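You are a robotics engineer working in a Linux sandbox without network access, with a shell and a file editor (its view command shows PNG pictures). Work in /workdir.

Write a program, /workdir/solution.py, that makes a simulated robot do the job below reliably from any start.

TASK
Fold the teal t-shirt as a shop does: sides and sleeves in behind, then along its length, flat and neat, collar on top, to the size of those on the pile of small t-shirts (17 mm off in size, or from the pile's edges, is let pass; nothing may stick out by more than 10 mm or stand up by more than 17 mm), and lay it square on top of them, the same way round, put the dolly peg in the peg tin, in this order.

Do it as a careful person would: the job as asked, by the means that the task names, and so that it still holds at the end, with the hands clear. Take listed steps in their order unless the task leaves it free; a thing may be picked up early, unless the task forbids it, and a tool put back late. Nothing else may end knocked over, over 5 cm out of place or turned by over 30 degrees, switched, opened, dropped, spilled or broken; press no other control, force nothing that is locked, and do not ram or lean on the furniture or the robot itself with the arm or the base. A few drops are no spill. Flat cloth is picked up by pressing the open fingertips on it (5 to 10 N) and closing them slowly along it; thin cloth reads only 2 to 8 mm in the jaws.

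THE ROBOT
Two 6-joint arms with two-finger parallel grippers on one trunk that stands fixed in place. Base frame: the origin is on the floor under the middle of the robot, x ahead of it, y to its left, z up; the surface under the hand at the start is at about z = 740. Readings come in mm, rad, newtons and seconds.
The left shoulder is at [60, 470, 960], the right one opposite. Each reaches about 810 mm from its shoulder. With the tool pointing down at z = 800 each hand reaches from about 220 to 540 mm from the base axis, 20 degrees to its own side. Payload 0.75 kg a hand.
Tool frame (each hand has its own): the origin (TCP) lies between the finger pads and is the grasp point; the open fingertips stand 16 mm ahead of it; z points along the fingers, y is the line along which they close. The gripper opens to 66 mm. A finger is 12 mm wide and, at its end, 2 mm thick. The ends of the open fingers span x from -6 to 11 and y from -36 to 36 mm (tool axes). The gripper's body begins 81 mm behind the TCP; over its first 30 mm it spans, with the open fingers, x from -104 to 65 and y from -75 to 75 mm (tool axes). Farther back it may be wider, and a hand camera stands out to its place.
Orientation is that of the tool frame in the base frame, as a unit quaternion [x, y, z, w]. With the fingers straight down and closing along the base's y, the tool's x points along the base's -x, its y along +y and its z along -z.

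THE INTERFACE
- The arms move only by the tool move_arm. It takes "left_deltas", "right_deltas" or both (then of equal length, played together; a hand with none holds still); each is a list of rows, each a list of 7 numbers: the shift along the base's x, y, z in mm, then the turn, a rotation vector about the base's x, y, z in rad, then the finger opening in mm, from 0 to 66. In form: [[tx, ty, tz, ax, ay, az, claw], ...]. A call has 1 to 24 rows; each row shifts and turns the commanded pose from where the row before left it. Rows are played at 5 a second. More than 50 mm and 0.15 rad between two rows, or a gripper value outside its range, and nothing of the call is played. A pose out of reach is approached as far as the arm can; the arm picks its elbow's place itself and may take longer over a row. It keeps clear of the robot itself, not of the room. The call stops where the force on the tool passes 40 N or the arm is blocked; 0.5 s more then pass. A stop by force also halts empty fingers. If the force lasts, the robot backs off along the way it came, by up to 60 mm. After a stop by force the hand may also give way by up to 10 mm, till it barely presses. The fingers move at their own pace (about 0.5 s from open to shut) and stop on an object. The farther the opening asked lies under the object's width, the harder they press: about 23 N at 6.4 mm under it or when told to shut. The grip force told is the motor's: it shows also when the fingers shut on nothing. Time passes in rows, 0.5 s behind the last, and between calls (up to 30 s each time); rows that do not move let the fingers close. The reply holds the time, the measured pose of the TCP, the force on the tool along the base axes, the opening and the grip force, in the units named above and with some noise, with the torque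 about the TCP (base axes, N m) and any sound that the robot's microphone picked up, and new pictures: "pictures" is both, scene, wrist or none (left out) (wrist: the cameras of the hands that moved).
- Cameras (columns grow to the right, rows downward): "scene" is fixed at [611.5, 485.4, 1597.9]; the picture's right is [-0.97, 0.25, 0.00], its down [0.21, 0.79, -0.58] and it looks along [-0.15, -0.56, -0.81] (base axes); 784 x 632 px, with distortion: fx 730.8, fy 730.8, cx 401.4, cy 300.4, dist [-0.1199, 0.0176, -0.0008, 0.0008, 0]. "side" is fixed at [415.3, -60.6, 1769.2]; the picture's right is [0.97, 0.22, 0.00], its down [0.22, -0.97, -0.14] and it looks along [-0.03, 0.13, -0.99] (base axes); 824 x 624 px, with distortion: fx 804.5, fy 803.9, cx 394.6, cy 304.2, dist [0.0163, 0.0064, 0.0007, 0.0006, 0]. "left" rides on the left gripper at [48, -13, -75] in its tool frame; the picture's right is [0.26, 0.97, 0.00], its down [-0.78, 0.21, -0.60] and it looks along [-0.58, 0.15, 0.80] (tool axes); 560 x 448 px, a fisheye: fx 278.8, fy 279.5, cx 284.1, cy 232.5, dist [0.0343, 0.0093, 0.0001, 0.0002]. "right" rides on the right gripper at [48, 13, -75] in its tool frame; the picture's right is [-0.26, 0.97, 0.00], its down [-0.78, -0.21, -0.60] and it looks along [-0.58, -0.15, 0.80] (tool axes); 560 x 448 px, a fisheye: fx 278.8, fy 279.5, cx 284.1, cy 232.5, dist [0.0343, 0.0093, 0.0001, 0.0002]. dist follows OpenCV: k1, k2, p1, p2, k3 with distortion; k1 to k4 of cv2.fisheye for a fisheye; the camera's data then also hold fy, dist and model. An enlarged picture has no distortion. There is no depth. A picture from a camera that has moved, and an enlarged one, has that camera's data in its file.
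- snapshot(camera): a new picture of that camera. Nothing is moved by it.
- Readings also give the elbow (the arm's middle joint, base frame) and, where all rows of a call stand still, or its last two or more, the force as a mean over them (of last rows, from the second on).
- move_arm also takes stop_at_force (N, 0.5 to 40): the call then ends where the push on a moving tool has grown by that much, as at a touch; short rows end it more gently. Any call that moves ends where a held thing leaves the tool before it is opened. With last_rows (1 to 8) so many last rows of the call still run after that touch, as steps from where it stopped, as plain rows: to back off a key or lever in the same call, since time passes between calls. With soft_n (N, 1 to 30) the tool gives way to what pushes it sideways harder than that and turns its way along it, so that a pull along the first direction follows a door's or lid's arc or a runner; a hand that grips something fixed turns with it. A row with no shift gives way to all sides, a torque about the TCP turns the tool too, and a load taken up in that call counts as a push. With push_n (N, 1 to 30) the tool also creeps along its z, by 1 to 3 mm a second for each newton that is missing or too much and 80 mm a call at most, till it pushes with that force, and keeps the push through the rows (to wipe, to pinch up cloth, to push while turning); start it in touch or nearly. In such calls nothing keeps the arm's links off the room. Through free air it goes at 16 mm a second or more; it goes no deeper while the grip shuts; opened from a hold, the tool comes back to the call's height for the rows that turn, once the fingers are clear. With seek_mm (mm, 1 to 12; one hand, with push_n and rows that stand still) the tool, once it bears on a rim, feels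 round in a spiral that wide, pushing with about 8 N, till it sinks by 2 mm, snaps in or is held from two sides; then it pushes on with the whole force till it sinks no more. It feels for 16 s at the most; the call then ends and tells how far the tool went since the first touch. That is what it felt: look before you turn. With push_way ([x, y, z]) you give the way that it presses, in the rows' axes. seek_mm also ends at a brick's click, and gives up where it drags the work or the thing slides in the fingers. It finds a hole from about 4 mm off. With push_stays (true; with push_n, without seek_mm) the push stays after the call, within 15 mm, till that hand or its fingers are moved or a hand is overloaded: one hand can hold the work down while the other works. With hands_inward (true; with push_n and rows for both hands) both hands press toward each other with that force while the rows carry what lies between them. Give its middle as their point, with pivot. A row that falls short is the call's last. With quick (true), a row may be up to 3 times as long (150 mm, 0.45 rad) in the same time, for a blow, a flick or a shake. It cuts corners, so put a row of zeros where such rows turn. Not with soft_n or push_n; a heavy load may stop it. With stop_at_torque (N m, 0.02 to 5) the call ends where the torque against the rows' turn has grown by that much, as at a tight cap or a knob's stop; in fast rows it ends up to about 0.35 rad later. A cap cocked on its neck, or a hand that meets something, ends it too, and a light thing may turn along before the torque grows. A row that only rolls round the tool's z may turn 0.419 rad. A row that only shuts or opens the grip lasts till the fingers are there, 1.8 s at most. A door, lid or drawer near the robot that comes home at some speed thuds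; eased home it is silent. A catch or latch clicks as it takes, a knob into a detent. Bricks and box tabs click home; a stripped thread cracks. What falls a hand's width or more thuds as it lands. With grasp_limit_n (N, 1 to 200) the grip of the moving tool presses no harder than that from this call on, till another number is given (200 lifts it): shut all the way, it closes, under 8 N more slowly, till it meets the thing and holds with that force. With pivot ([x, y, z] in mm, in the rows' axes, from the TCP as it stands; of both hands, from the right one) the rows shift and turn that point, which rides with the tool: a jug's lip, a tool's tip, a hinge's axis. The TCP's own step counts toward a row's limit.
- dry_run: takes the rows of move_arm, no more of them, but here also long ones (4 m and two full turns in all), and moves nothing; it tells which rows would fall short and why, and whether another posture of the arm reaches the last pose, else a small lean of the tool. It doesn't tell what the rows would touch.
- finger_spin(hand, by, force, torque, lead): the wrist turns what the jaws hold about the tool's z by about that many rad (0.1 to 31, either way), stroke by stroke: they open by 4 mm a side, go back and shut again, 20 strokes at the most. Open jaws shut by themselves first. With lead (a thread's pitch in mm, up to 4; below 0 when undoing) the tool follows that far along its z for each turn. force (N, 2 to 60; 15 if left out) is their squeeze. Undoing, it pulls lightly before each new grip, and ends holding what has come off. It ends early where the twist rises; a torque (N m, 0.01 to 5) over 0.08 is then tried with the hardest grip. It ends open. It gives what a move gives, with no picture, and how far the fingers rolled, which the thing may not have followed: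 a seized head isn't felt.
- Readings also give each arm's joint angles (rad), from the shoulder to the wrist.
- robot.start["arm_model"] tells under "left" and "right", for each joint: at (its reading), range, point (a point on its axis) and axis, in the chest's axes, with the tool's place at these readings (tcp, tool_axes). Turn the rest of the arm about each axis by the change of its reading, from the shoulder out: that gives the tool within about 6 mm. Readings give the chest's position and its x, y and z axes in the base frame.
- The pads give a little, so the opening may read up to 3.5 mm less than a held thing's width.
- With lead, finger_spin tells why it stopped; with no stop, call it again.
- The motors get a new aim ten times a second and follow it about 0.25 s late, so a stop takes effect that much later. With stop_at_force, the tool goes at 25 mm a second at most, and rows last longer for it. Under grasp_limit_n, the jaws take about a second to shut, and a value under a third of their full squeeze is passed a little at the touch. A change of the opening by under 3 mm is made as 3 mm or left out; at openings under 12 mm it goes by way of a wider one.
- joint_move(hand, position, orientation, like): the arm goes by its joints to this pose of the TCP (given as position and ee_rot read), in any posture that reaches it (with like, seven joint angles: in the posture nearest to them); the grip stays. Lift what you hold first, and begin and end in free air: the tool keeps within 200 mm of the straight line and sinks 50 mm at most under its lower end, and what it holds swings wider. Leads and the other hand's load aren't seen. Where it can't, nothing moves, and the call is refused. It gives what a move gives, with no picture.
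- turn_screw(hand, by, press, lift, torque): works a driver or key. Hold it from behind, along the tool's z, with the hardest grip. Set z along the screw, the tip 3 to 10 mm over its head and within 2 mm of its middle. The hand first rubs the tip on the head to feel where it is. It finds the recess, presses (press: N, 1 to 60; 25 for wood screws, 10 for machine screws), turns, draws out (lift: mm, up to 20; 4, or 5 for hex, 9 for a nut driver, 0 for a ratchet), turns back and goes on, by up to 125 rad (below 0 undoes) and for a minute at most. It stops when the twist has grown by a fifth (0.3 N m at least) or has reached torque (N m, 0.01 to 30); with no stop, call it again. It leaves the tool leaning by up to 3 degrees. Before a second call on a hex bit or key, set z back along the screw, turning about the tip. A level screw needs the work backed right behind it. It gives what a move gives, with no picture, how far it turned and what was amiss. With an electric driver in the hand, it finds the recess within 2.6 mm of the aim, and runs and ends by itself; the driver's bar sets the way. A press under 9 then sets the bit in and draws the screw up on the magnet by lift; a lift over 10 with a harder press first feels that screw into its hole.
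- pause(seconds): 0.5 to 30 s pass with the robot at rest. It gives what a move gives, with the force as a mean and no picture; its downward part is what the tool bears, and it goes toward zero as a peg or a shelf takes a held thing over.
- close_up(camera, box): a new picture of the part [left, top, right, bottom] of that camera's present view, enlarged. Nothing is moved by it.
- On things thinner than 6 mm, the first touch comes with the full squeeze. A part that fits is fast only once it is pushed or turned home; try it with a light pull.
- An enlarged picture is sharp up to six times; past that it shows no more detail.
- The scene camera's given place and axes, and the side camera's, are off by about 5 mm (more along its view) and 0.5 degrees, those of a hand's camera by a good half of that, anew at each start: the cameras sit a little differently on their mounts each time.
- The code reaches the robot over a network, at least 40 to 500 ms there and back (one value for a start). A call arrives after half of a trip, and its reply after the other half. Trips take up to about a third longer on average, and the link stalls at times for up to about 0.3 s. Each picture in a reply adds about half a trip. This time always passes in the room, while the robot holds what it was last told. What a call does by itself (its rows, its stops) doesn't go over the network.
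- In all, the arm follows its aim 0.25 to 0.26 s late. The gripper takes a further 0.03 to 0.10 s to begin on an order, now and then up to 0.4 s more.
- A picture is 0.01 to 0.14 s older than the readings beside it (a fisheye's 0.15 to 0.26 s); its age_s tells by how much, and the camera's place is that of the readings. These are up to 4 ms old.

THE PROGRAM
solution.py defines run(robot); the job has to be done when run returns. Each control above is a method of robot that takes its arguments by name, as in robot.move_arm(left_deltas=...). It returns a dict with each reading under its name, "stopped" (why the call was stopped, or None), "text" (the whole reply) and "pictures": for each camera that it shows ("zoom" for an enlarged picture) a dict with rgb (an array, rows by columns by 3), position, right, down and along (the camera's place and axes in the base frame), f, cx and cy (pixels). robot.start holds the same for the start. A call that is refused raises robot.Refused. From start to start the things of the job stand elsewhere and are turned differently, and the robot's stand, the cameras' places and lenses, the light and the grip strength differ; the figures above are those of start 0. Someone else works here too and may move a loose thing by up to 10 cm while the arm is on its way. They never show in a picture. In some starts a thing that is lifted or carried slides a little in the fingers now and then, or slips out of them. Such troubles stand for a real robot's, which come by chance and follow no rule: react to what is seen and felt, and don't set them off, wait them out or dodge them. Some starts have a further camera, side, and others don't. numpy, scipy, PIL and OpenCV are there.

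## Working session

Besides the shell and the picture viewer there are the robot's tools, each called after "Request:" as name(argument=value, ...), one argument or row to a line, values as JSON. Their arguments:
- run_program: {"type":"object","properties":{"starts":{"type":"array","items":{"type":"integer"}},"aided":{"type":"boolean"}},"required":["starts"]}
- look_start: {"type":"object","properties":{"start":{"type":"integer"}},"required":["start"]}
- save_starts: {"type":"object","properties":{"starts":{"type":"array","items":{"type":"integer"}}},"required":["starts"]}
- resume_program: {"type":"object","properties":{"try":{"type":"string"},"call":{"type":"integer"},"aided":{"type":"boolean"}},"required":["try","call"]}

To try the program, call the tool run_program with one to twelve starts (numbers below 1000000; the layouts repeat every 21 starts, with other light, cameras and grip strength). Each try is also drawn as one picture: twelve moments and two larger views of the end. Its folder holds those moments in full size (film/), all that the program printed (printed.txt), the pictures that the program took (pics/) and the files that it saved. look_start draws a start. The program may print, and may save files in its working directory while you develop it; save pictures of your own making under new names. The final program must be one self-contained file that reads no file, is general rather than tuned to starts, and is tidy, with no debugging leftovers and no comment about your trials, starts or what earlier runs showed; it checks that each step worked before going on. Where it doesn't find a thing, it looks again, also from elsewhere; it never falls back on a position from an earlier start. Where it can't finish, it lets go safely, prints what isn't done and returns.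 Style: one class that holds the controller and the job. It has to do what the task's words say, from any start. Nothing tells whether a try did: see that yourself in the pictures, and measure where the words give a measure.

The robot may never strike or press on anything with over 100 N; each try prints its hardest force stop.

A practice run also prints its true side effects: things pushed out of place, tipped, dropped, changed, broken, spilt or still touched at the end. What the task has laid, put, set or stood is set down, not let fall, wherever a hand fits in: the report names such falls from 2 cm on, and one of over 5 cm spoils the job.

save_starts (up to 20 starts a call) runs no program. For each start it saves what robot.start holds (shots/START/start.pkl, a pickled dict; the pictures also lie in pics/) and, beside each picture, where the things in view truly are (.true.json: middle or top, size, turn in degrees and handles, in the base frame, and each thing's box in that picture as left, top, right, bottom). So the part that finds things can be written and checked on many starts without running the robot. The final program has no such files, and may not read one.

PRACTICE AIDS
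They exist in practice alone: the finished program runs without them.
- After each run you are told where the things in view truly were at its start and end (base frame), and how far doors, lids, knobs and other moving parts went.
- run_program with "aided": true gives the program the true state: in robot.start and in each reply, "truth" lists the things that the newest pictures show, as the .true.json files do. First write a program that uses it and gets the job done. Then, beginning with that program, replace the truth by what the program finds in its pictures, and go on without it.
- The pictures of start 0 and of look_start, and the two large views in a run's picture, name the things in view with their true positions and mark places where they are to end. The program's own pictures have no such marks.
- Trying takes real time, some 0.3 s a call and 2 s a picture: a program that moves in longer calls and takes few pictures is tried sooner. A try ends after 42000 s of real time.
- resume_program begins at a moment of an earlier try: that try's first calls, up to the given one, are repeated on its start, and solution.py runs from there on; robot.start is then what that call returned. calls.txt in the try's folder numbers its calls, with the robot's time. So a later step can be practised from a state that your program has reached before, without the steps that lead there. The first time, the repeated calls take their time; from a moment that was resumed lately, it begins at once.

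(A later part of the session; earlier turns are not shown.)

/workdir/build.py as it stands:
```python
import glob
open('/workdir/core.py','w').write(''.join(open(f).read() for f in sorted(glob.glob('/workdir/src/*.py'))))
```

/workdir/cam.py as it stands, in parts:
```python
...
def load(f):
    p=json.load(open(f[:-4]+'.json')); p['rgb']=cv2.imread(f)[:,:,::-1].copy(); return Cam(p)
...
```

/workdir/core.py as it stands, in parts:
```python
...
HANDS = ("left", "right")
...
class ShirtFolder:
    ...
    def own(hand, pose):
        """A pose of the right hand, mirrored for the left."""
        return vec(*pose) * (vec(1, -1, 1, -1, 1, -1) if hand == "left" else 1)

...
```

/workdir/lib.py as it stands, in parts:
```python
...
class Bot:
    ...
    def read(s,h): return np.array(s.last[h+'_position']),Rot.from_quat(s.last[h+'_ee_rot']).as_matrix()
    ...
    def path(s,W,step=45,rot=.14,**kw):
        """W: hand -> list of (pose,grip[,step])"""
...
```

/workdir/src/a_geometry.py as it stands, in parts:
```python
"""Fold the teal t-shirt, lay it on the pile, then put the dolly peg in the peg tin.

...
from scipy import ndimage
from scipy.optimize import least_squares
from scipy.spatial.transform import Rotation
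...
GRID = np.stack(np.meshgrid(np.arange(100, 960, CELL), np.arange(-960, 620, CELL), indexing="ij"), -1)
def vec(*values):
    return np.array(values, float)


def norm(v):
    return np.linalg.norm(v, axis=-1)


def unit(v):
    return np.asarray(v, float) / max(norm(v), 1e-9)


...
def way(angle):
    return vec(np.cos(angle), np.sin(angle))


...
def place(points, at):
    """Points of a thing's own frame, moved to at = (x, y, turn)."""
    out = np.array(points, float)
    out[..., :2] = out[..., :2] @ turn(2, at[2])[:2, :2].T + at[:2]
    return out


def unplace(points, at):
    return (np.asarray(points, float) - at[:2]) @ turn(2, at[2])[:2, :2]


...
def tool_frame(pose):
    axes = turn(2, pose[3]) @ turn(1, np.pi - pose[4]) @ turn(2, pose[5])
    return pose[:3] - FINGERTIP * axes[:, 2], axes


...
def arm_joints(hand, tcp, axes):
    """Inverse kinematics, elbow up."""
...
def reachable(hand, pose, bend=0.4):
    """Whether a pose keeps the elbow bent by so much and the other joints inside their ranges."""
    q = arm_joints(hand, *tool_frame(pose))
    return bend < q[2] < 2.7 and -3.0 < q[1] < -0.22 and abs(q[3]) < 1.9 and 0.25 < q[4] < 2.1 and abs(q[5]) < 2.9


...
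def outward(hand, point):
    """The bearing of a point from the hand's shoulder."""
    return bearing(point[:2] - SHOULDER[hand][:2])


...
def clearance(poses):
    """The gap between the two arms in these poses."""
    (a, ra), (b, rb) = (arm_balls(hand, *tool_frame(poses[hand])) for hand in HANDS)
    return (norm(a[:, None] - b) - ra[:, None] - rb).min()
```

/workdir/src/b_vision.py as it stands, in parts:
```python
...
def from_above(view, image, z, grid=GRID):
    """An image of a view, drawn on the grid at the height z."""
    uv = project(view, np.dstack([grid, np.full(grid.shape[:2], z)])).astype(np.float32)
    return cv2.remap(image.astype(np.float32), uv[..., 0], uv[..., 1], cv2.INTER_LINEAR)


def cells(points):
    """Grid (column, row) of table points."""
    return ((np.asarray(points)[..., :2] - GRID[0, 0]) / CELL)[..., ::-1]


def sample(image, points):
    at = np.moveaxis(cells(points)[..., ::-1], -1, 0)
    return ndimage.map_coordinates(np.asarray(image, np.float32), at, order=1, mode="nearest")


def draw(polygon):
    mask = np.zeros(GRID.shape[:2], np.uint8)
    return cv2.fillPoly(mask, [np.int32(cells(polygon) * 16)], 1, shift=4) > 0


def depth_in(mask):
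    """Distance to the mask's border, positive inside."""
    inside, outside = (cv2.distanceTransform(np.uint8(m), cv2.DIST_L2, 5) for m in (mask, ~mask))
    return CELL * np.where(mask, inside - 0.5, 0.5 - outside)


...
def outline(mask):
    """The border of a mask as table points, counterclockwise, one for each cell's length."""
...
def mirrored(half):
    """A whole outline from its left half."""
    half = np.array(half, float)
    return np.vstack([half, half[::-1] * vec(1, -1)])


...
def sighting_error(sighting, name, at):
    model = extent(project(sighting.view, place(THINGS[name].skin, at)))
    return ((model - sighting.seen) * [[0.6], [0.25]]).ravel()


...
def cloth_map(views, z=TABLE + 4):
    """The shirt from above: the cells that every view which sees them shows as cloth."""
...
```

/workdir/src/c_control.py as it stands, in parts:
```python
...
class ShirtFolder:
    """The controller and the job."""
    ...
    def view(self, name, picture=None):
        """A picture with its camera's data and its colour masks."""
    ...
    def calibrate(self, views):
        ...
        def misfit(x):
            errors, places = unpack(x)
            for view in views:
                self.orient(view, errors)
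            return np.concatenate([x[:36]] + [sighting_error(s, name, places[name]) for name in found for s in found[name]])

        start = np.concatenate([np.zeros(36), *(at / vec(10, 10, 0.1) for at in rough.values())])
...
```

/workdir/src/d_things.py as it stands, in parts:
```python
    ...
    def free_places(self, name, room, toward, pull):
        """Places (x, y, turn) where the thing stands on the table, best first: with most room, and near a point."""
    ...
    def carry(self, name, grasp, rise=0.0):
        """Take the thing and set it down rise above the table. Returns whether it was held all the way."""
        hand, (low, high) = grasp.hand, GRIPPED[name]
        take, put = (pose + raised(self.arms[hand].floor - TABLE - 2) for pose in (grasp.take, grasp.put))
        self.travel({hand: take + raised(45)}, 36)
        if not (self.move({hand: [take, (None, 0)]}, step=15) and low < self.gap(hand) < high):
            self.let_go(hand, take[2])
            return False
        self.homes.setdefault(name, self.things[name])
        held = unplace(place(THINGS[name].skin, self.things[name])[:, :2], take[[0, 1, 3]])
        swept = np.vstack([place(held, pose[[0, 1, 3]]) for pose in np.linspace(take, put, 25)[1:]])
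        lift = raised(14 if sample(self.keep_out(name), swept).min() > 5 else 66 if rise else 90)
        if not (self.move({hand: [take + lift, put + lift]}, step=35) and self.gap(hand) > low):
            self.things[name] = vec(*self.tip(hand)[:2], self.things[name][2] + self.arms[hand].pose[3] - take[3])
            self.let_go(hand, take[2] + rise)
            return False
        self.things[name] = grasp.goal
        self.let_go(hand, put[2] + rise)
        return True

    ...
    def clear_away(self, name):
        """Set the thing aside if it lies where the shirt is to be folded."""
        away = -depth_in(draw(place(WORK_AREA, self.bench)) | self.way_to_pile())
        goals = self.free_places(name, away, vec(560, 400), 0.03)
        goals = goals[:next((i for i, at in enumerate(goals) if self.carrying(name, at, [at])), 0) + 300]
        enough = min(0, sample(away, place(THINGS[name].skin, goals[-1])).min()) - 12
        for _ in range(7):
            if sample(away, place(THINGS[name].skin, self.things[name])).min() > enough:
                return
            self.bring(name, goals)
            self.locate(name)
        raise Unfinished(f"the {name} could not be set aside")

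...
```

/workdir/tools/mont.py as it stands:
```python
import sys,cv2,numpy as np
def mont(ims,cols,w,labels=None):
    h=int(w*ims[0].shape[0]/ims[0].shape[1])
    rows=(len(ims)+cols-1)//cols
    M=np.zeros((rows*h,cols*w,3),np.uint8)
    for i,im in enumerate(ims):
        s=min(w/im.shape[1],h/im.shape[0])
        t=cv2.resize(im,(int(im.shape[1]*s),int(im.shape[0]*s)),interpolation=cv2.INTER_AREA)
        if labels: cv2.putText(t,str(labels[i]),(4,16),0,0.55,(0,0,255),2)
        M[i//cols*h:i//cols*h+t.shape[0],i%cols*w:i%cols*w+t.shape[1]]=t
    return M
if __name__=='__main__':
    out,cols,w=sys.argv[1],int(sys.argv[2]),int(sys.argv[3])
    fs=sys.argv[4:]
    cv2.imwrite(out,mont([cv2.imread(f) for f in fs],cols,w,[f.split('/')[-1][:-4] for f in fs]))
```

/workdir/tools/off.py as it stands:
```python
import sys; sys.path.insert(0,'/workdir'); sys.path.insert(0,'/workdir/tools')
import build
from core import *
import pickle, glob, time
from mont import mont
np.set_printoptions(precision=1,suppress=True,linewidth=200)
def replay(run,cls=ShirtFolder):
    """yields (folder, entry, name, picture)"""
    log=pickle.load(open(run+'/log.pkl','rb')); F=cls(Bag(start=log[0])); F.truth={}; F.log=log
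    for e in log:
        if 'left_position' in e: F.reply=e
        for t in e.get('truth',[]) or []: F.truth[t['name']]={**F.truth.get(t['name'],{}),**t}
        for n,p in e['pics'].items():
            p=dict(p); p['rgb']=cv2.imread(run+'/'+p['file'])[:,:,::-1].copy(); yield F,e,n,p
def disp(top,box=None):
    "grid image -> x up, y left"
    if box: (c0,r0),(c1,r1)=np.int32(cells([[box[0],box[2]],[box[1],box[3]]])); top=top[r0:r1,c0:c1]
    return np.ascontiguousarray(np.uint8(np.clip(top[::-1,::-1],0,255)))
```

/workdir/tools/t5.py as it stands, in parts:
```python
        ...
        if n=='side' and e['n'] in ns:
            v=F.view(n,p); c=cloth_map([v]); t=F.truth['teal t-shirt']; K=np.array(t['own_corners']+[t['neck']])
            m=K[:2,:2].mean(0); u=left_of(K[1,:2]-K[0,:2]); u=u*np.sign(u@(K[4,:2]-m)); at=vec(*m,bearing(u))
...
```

View /workdir/view/a.png

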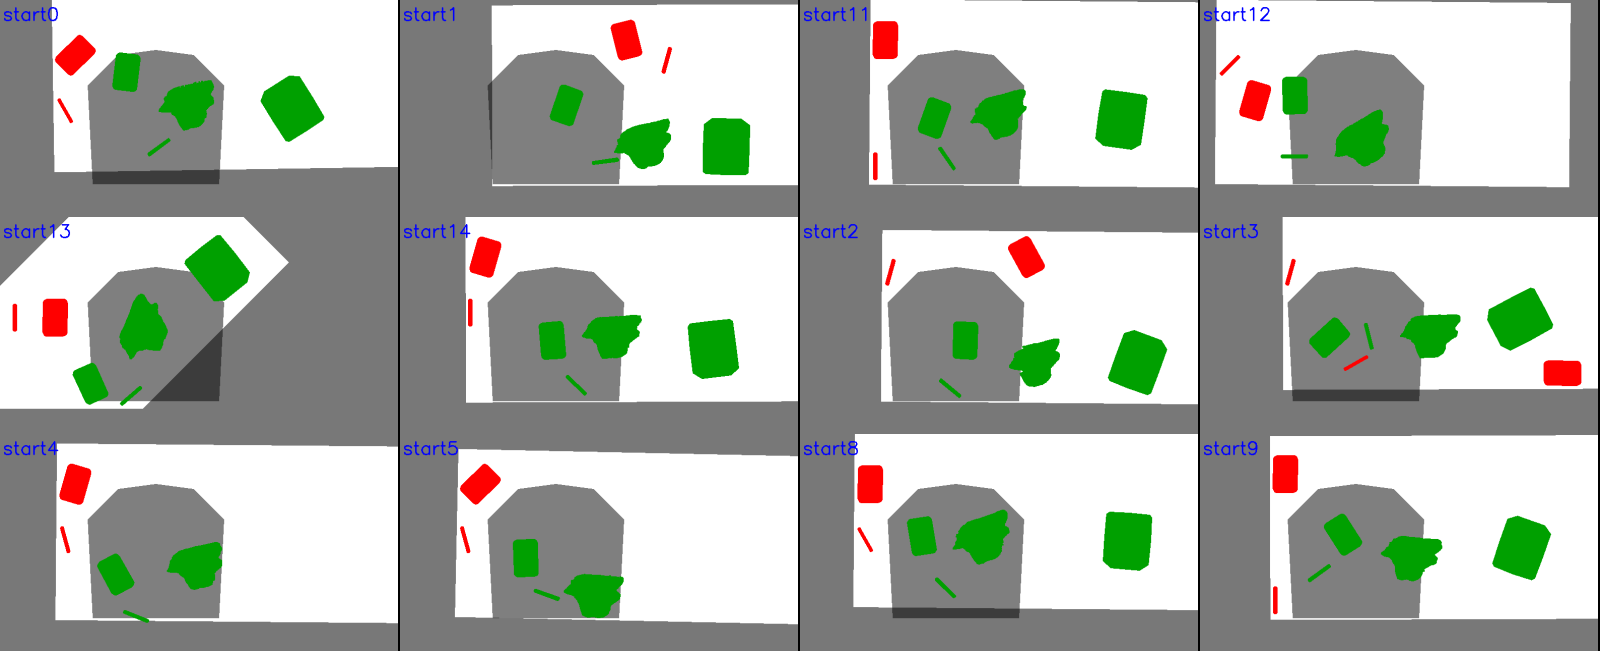

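```bash
cd /workdir && cat > tools/ed.py <<'E'
def sub(f,a,b):
    s=open(f).read(); assert a in s,(f,a[:80]); open(f,'w').write(s.replace(a,b))
def between(f,a,b,new):
    s=open(f).read(); i=s.index(a); j=s.index(b,i) if b else len(s); open(f,'w').write(s[:i]+new+s[j:])
G='/workdir/src/a_geometry.py'; V='/workdir/src/b_vision.py'; S='/workdir/src/b_wshirt.py'; C='/workdir/src/c_control.py'; D='/workdir/src/d_things.py'; E='/workdir/src/e_cloth.py'; F='/workdir/src/f_fold.py'
E
cat > src/b_wshirt.py <<'E'
# The flat shirt in its own frame: the origin in the middle of the hem, x toward the collar.
HALF_WIDTH, LENGTH = 156.0, 428.0
BODY = mirrored([(0, 0), (0, HALF_WIDTH), (245, HALF_WIDTH), (385, 135), (LENGTH, 48), (LENGTH - 9, 0)])
SHIRT = mirrored([(0, 0), (0, HALF_WIDTH), (245, HALF_WIDTH), (226, 182), (298, 234), (385, 135), (LENGTH, 48),
                  (LENGTH - 9, 0)])


def along_border(polygon, step):
    ends = zip(polygon, np.roll(polygon, -1, axis=0))
    return np.vstack([np.linspace(a, b, int(norm(b - a) / step), endpoint=False) for a, b in ends])


def corners(cloth, radius=28):
    """The outline's convex corners, each with the way it points and how sharp it is (0 straight, 0.5 square)."""
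    disc = np.array([r * way(a) for r in np.linspace(0.3, 1, 4) * radius for a in np.arange(24) * np.pi / 12])
    covered = sample(cloth.mask, cloth.outline[:, None] + disc)
    sharp = 1 - 2 * covered.mean(1)
    peaks = np.flatnonzero((sharp == ndimage.maximum_filter1d(sharp, 21, mode="wrap")) & (sharp > 0.12))
    return [Bag(point=cloth.outline[i], out=-unit(covered[i] @ disc), sharp=sharp[i]) for i in peaks]


def shirt_fit(cloth):
    """Places (x, y, turn) of the flat shirt that best explain the cloth's outline, best first, each with its score."""
    border = np.unique(np.vstack([along_border(BODY, 6), along_border(SHIRT, 6)]).round(), axis=0)
    inner = GRID[::4, ::4][cloth.mask[::4, ::4]]
    shift = vec(300, 0, 0)
    beyond = np.clip(-depth_in(draw(place(SHIRT, shift))) / 25 - 0.2, 0, 1)

    def score(at, slack):
        matched = np.exp(-(sample(cloth.depth, place(border, at)) / slack) ** 2).sum() * 6
        return matched - 1.6 * sample(beyond, place(unplace(inner, at), shift)).sum()

    span = np.arange(-75, 76) * 8.0
    window = cloth.centre + np.stack(np.meshgrid(span, span, indexing="ij"), -1)
    depth = sample(cloth.depth, window)
    ridge, solid, starts = np.float32(np.exp(-(depth / 14) ** 2)), np.float32(depth > 0), []
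    patch = window[33:-33, 33:-33] - cloth.centre
    for angle in np.arange(72) * np.pi / 36:
        at = vec(*(-215 * way(angle)), angle)
        edge = np.zeros(patch.shape[:2], np.float32)
        np.add.at(edge, tuple(np.int32((place(border, at) / 8).round() + 42).T), 6)
        within = np.float32(1 - sample(beyond, place(unplace(patch, at), shift)))
        votes = cv2.matchTemplate(ridge, edge, cv2.TM_CCORR) + 1.6 * cv2.matchTemplate(solid, within, cv2.TM_CCORR)
        cell = np.unravel_index(votes.argmax(), votes.shape)
        starts.append((votes.max(), at + vec(*(cloth.centre + (vec(*cell) - 33) * 8), 0)))
    votes = np.array([start[0] for start in starts])
    fits = []
    for i in sorted(np.flatnonzero(votes == ndimage.maximum_filter1d(votes, 5, mode="wrap")), key=lambda i: -votes[i])[:5]:
        first = starts[i][1]
        best = minimize(lambda at: -score(at, 8), first, method="Nelder-Mead", options=dict(
            initial_simplex=first + np.vstack([np.zeros(3), np.diag([8, 8, 0.04])]), xatol=0.3, fatol=0.5, maxiter=80))
        fits.append(Bag(at=best.x, score=-best.fun))
    return sorted(fits, key=lambda fit: -fit.score)


E
python - <<'E'
import sys; sys.path.insert(0,'/workdir/tools')
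from ed import *
sub(G,'import least_squares','import least_squares, minimize')
sub(C,'''            return np.concatenate([x[:36]] + [sighting_error(s, name, places[name]) for name in found for s in found[name]])
''','''            misses = [sighting_error(s, name, places[name]) for name in found for s in found[name]]
            return np.concatenate([x[:36], 0.05 * (x - start)[36:], *misses])
''')
sub(D,"self.free_places(name, away, vec(560, 400), 0.03)","self.free_places(name, np.minimum(away, 2 * self.room), vec(560, 400), 0.06)")
sub(D,"else 66 if rise else 90)","else 70 if rise else 110)")
E
cat > tools/t7.py <<'E'
from off import *
import os
if not os.path.exists('view/states.pkl'):
    out=[]
    for run in sorted(glob.glob('runs/007_*')+glob.glob('runs/008_*')):
        last=None
        for F,e,n,p in replay(run):
            if n=='side' and e['n']>7:
                v=F.view(n,p); c=cloth_map([v]); t=F.truth['teal t-shirt']; K=np.array(t['own_corners']+[t['neck']])
                if c is None or c.hidden>.1 or (last is not None and abs(K-last).max()<15): continue
                last=K; c.views=None; c.top=np.uint8(from_above(v,v.rgb,744)); c.K=K; c.name=run[5:].replace('_start',':')+':%d'%e['n']; out.append(c)
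    pickle.dump(out,open('view/states.pkl','wb'))
S_=pickle.load(open('view/states.pkl','rb')); ims=[]
def px(p): return tuple(np.int32(cells(p)).tolist())
for c in S_:
    if c.area<62000: continue
    t=time.time(); fits=shirt_fit(c); dt=time.time()-t; im=c.top[:,:,::-1].copy()
    cv2.polylines(im,[np.int32(cells(place(SHIRT,fits[0].at)))],True,(0,0,255),1)
    for k in corners(c): cv2.line(im,px(k.point),px(k.point+k.out*k.sharp*60),(255,0,0),2)
    for k,col in zip(c.K,[(0,255,255)]*2+[(255,0,255)]*2+[(255,255,255)]): cv2.circle(im,px(k),4,col,-1)
    im=disp(im,(150,850,-400,400)); cv2.putText(im,f"{c.name} {c.area/1000:.0f}k {fits[0].score:.0f}/{fits[1].score:.0f}",(3,18),0,.6,(0,0,255),2); ims.append(im)
print(len(ims),dt)
cv2.imwrite('view/a.png',mont(ims[:36],6,320))
E
rm -f view/a.png runs/006_*/cache.pkl; time python tools/t7.py
```

```text
19 0.16435527801513672
real	0m13.640s
user	0m12.699s
sys	0m1.443s
```

View /workdir/view/a.png

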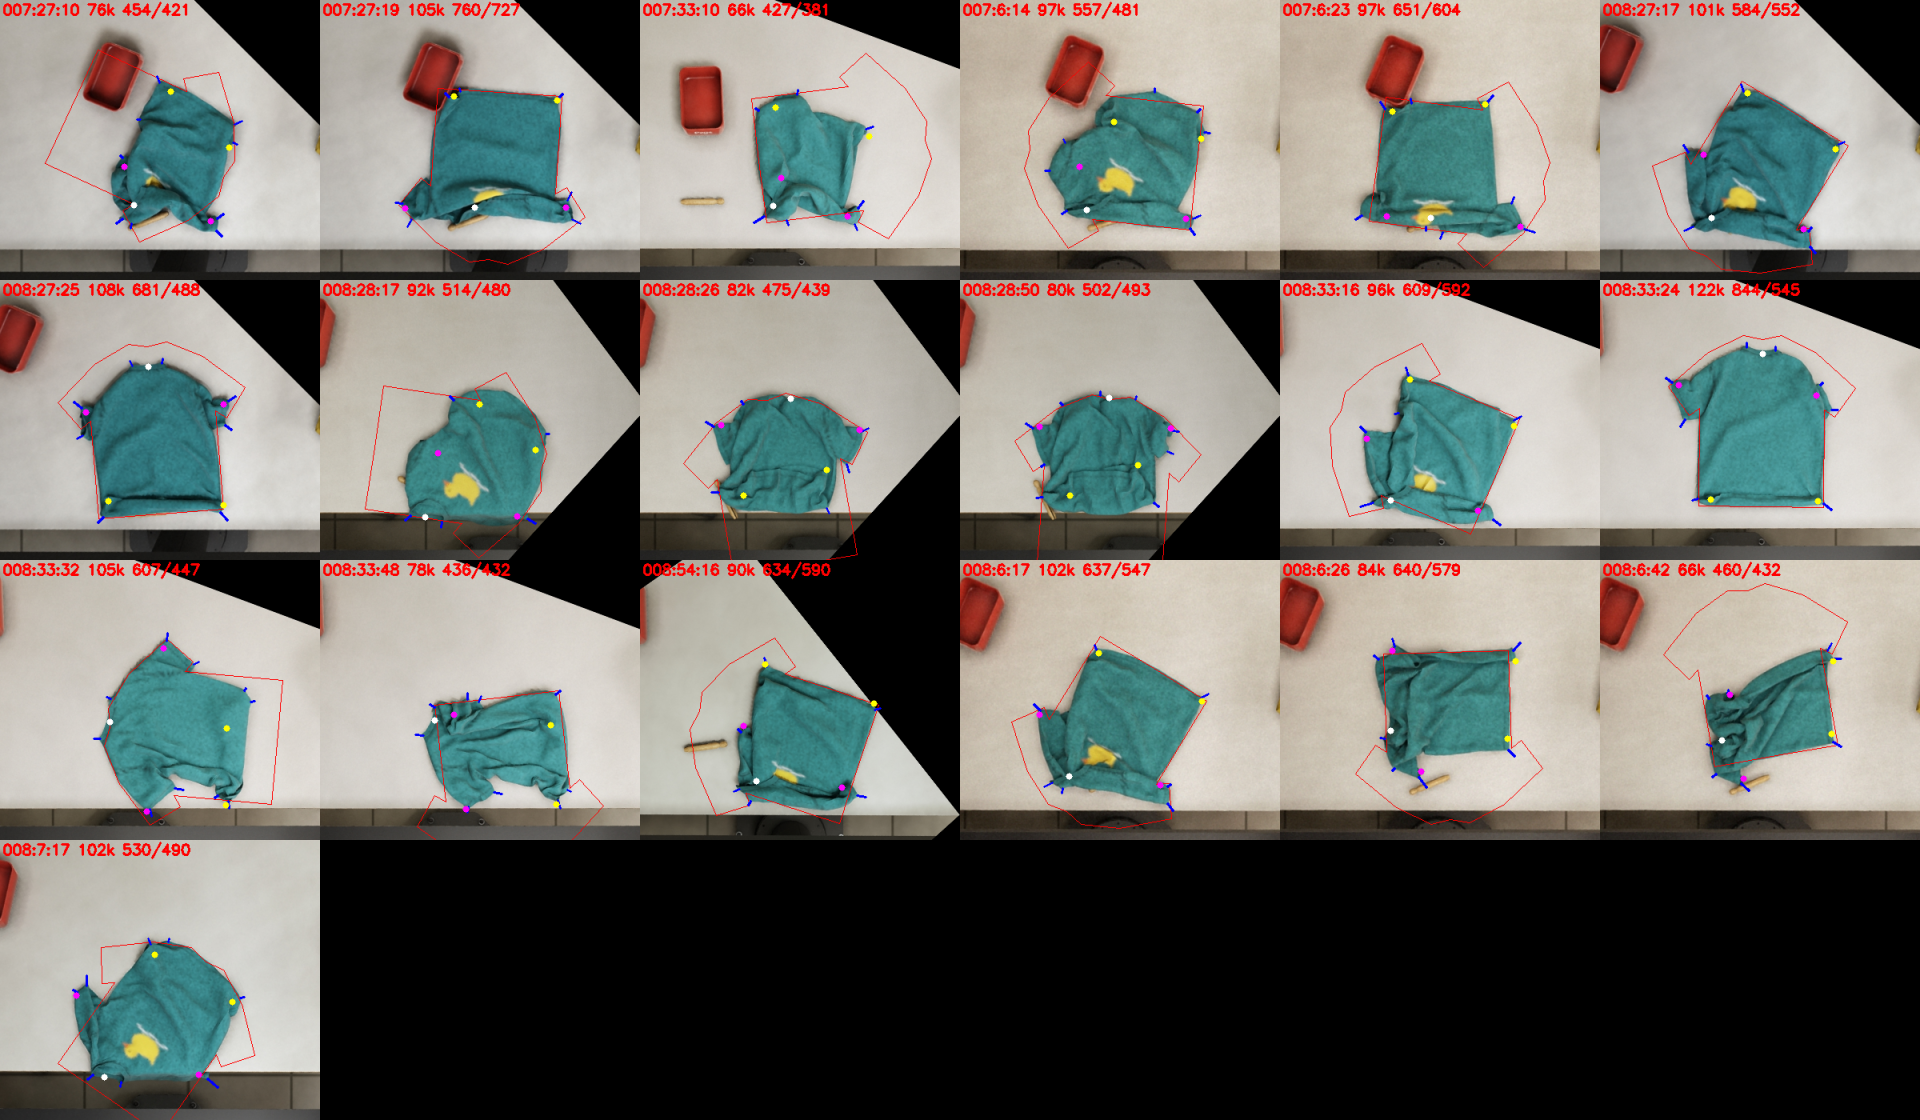

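```bash
cd /workdir && cat > tools/t8.py <<'E'
from off import *
s=pickle.load(open('shots/0/start.pkl','rb')); print([j['range'] for j in s['arm_model']['left']['joints']] if 'joints' in s['arm_model']['left'] else s['arm_model']['left'])
for x,y,z in((265,85,745),(305,85,745),(480,85,920),(660,85,770),(690,85,770)):
    print(x,y,z,'outward',round(outward('left',vec(x,y)),2))
    for t in np.arange(0,.95,.15):
        row=''
        for h in np.arange(0.3,-1.9,-.2):
            P={k:ShirtFolder.own(k,(x,-y,z,-h,t,0)) for k in HANDS}
            q=arm_joints('left',*tool_frame(P['left']))
            row+=f"{clearance(P):4.0f}{' ' if reachable('left',P['left']) else 'x'}{q[4]:.1f}/{q[3]:4.1f}|"
        print(f'{t:.2f}',row)
E
python tools/t8.py
```

```text
{'at': [0.93148, 0.42638, 0.0, 1.27741, 0.00209, 1.45176, 0.92852], 'range': [[-3.05433, 3.05433], [-1.81514, 1.22173], [0.0, 0.0], [0.03491, 3.10669], [-3.05433, 3.05433], [-1.8326, 2.19911], [-3.05433, 3.05433]], 'point': [[60.0, 470.0, -48.1], [60.0, 470.0, 0.0], [60.0, 470.0, 0.0], [166.4, 326.9, 248.5], [284.7, 167.9, 222.0], [343.8, 88.3, 208.7], [342.8, 89.4, 104.0]], 'axis': [[0.0, 0.0, -1.0], [0.8025, 0.5967, 0.0], [0.0, 0.0, 0.0], [0.8025, 0.5967, 0.0], [-0.5914, 0.7954, 0.1326], [0.8023, 0.5969, -0.0021], [0.01, -0.0099, 0.9999]], 'slides': [False, False, False, False, False, False, False], 'tcp': [341.9, 90.3, 9.0], 'tool_axes': [[-1.0, 0.0017, 0.0093], [0.0018, 0.9999, 0.0099], [-0.0092, 0.0099, -0.9999]]}
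265 85 745 outward -1.08
0.00    2 0.8/ 0.0|  -2 0.8/ 0.0|  -2 0.8/ 0.0|   2 0.8/ 0.0| -18 0.8/ 0.0| -52 0.8/ 0.0| -81 0.8/ 0.0| -73 0.8/-0.0| -58 0.8/-0.0| -63 0.8/-0.0| -62 0.8/-0.0|
0.15   -7 0.8/ 0.2|  -5 0.7/ 0.2|   2 0.7/ 0.2|  12 0.6/ 0.2|   3 0.6/ 0.2| -25 0.6/ 0.1| -48 0.6/ 0.1| -66 0.6/-0.0| -78 0.6/-0.1| -83 0.6/-0.1| -82 0.6/-0.2|
0.30  -16 0.8/ 0.4|  -8 0.7/ 0.5|   5 0.6/ 0.5|  21 0.5/ 0.5|  25 0.5/ 0.4|   5 0.4/ 0.3| -12 0.3/ 0.2| -25 0.3/-0.0| -33 0.3/-0.2| -37 0.4/-0.4| -37 0.5/-0.4|
0.45  -25 0.8/ 0.6| -11 0.7/ 0.7|   8 0.6/ 0.8|  30 0.5/ 0.9|  48 0.4/ 0.9|  36x0.2/ 1.0|  27x0.1/ 0.8|  19x0.1/-0.1|  14x0.2/-0.9|  11 0.3/-1.0|  12 0.4/-0.9|
0.60  -34 0.9/ 0.8| -14 0.8/ 0.9|  11 0.7/ 1.1|  39 0.5/ 1.3|  69 0.4/ 1.5|  69 0.3/ 1.9|  66x0.2/ 2.4|  64x0.2/-3.1|  62x0.2/-2.3|  62 0.3/-1.8|  62 0.4/-1.5|
0.75  -41 1.0/ 0.9| -16 0.9/ 1.1|  13 0.8/ 1.3|  46 0.6/ 1.5|  81 0.6/ 1.9| 102x0.5/ 2.3| 106x0.5/ 2.7| 109x0.5/-3.1| 111x0.5/-2.6| 112x0.5/-2.2| 112 0.6/-1.8|
0.90  -48 1.1/ 1.0| -18 1.0/ 1.2|  15 0.9/ 1.4|  52 0.8/ 1.7|  91x0.7/ 2.0| 130x0.7/ 2.4| 145x0.7/ 2.8| 151x0.7/-3.1| 153x0.7/-2.7| 153x0.7/-2.3| 153x0.8/-2.0|
305 85 745 outward -1.0
0.00    2 0.8/ 0.0|  -2 0.8/ 0.0|  -2 0.8/ 0.0|   2 0.8/ 0.0| -18 0.8/ 0.0| -52 0.8/ 0.0| -81 0.8/ 0.0| -73 0.8/-0.0| -58 0.8/-0.0| -63 0.8/-0.0| -62 0.8/-0.0|
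0.15   -7 0.8/ 0.2|  -5 0.8/ 0.2|   2 0.7/ 0.2|  12 0.7/ 0.2|   3 0.6/ 0.1| -25 0.6/ 0.1| -48 0.6/ 0.0| -66 0.6/-0.0| -78 0.6/-0.1| -83 0.6/-0.1| -82 0.7/-0.2|
0.30  -16 0.8/ 0.4|  -8 0.7/ 0.4|   5 0.6/ 0.4|  21 0.5/ 0.4|  25 0.5/ 0.4|   5 0.4/ 0.3| -12 0.4/ 0.1| -25 0.4/-0.1| -33 0.4/-0.3| -37 0.5/-0.4| -37 0.5/-0.4|
0.45  -25 0.8/ 0.6| -11 0.7/ 0.7|   8 0.6/ 0.8|  30 0.5/ 0.8|  48 0.3/ 0.9|  36x0.2/ 0.8|  27x0.1/ 0.4|  19x0.1/-0.4|  14x0.2/-0.8|  11 0.3/-0.9|  12 0.5/-0.8|
0.60  -34 0.9/ 0.8| -14 0.8/ 0.9|  11 0.6/ 1.1|  39 0.5/ 1.3|  69 0.4/ 1.5|  69x0.2/ 1.9|  66x0.2/ 2.6|  64x0.1/-2.6|  62x0.2/-1.9|  62 0.4/-1.5|  62 0.5/-1.3|
0.75  -41 1.0/ 0.9| -16 0.9/ 1.1|  13 0.7/ 1.3|  46 0.6/ 1.6|  81x0.5/ 1.9| 102x0.4/ 2.4| 106x0.4/ 2.9| 109x0.4/-2.9| 111x0.4/-2.4| 112x0.5/-2.0| 112 0.6/-1.6|
0.90  -48 1.1/ 1.1| -18 1.0/ 1.2|  15 0.8/ 1.5|  52 0.8/ 1.8|  91x0.7/ 2.1| 130x0.7/ 2.5| 145x0.7/ 2.9| 151x0.7/-3.0| 153x0.7/-2.6| 153x0.7/-2.2| 153 0.8/-1.8|
480 85 920 outward -0.74
0.00    2x1.7/ 0.0|  -2x1.7/ 0.0|  -2x1.7/ 0.0|   2x1.7/ 0.0| -18x1.7/ 0.0| -52x1.7/ 0.0| -81x1.7/-0.0| -73x1.7/-0.0| -58x1.7/-0.0| -63x1.7/-0.0| -62x1.7/-0.0|
0.15   -7 1.5/ 0.1|  -5 1.5/ 0.1|   2 1.4/ 0.1|  12 1.4/ 0.1|   3 1.4/ 0.0| -25 1.4/ 0.0| -48 1.4/-0.0| -66 1.4/-0.1| -78 1.4/-0.1| -83 1.4/-0.1| -82 1.5/-0.1|
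0.30  -16 1.4/ 0.3|  -8 1.3/ 0.2|   5 1.2/ 0.2|  21 1.1/ 0.2|  25 1.1/ 0.1|   5 1.1/ 0.0| -12 1.1/-0.1| -25 1.1/-0.1| -33 1.2/-0.2| -37 1.2/-0.2| -37 1.3/-0.3|
0.45  -25 1.3/ 0.4| -11 1.1/ 0.4|   8 1.0/ 0.4|  30 0.9/ 0.3|  48 0.9/ 0.2|  36 0.8/ 0.0|  27 0.8/-0.1|  19 0.9/-0.2|  14 1.0/-0.3|  11 1.1/-0.4|  12 1.2/-0.4|
0.60  -34 1.2/ 0.6| -14 1.0/ 0.6|  11 0.9/ 0.6|  39 0.7/ 0.5|  69 0.6/ 0.3|  69 0.6/ 0.1|  66 0.6/-0.2|  64 0.7/-0.4|  62 0.8/-0.5|  62 1.0/-0.6|  62 1.1/-0.6|
0.75  -41 1.2/ 0.8| -16 1.0/ 0.8|  13 0.8/ 0.8|  46 0.6/ 0.8|  81 0.4/ 0.6| 102 0.3/ 0.1| 106 0.4/-0.4| 109 0.5/-0.7| 111 0.7/-0.8| 112 0.9/-0.8| 112 1.1/-0.8|
0.90  -48 1.2/ 1.0| -18 0.9/ 1.0|  15 0.7/ 1.1|  52 0.5/ 1.2|  91 0.3/ 1.2| 130x0.1/ 0.6| 145x0.2/-1.1| 151 0.4/-1.2| 153 0.6/-1.2| 153 0.9/-1.1| 153 1.1/-1.0|
660 85 770 outward -0.57
0.00    2x1.6/ 0.0|  -2x1.6/ 0.0|  -2x1.6/ 0.0|   2x1.6/ 0.0| -18x1.6/ 0.0| -52x1.6/-0.0| -81x1.6/-0.0| -73x1.6/-0.0| -58x1.6/-0.0| -63x1.6/-0.0| -62x1.6/-0.0|
0.15   -7x1.5/ 0.1|  -5x1.5/ 0.1|   2x1.5/ 0.1|  12x1.5/ 0.0|   3x1.4/ 0.0| -25x1.5/-0.0| -48x1.5/-0.1| -66x1.5/-0.1| -78x1.5/-0.1| -83x1.5/-0.1| -82x1.5/-0.1|
0.30  -16x1.4/ 0.2|  -8x1.4/ 0.2|   5x1.3/ 0.2|  21x1.3/ 0.1|  25x1.3/ 0.0|   5x1.3/-0.0| -12x1.3/-0.1| -25x1.3/-0.2| -33x1.4/-0.2| -37x1.4/-0.3| -37x1.5/-0.3|
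0.45  -25x1.3/ 0.4| -11x1.3/ 0.3|   8x1.2/ 0.2|  30x1.1/ 0.1|  48x1.1/ 0.0|  36x1.1/-0.1|  27x1.2/-0.2|  19x1.2/-0.3|  14x1.3/-0.3|  11x1.4/-0.4|  12x1.4/-0.4|
0.60  -34x1.2/ 0.5| -14x1.1/ 0.5|  11x1.0/ 0.4|  39x0.8/ 0.3|  69x0.7/ 0.1|  69x0.7/-0.1|  66x0.9/-0.3|  64x1.1/-0.4|  62x1.2/-0.5|  62x1.3/-0.5|  62x1.4/-0.6|
0.75  -41x1.2/ 0.7| -16x1.0/ 0.6|  13x0.7/ 0.6|  46 0.5/ 0.5|  81 0.4/ 0.2| 102 0.4/-0.3| 106 0.6/-0.5| 109x0.8/-0.6| 111x1.1/-0.6| 112x1.2/-0.7| 112x1.4/-0.7|
0.90  -48x1.1/ 0.9| -18x0.8/ 0.9|  15 0.6/ 1.0|  52 0.3/ 1.0|  91x0.1/ 0.5| 130x0.2/-0.8| 145 0.4/-1.0| 151x0.6/-1.0| 153x0.9/-0.9| 153x1.2/-0.9| 153x1.4/-0.9|
690 85 770 outward -0.55
0.00    2x1.6/ 0.0|  -2x1.6/ 0.0|  -2x1.6/ 0.0|   2x1.6/ 0.0| -18x1.6/ 0.0| -52x1.6/-0.0| -81x1.6/-0.0| -73x1.6/-0.0| -58x1.6/-0.0| -63x1.6/-0.0| -62x1.6/-0.0|
0.15   -7x1.5/ 0.1|  -5x1.5/ 0.1|   2x1.5/ 0.1|  12x1.5/ 0.0|   3x1.4/ 0.0| -25x1.4/-0.0| -48x1.5/-0.1| -66x1.5/-0.1| -78x1.5/-0.1| -83x1.5/-0.1| -82x1.5/-0.1|
0.30  -16x1.4/ 0.2|  -8x1.4/ 0.2|   5x1.3/ 0.1|  21x1.3/ 0.1|  25x1.3/ 0.0|   5x1.3/-0.1| -12x1.3/-0.1| -25x1.3/-0.2| -33x1.4/-0.2| -37x1.4/-0.3| -37x1.5/-0.3|
0.45  -25x1.3/ 0.4| -11x1.2/ 0.3|   8x1.2/ 0.2|  30x1.1/ 0.1|  48x1.1/ 0.0|  36x1.1/-0.1|  27x1.2/-0.2|  19x1.2/-0.3|  14x1.3/-0.3|  11x1.4/-0.4|  12x1.4/-0.4|
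0.60  -34x1.2/ 0.5| -14x1.1/ 0.4|  11x1.0/ 0.3|  39x1.0/ 0.2|  69x0.9/ 0.0|  69x1.0/-0.1|  66x1.0/-0.3|  64x1.1/-0.4|  62x1.2/-0.5|  62x1.3/-0.6|  62x1.4/-0.6|
0.75  -41x1.2/ 0.7| -16x1.0/ 0.6|  13x0.9/ 0.5|  46x0.7/ 0.3|  81x0.6/ 0.1| 102x0.6/-0.2| 106x0.8/-0.4| 109x1.0/-0.5| 111x1.1/-0.7| 112x1.2/-0.7| 112x1.4/-0.7|
0.90  -48x1.1/ 0.9| -18x0.9/ 0.8|  15x0.6/ 0.8|  52x0.4/ 0.7|  91x0.2/ 0.2| 130 0.3/-0.5| 145x0.5/-0.8| 151x0.8/-0.8| 153x1.0/-0.8| 153x1.2/-0.9| 153x1.4/-0.9|
```

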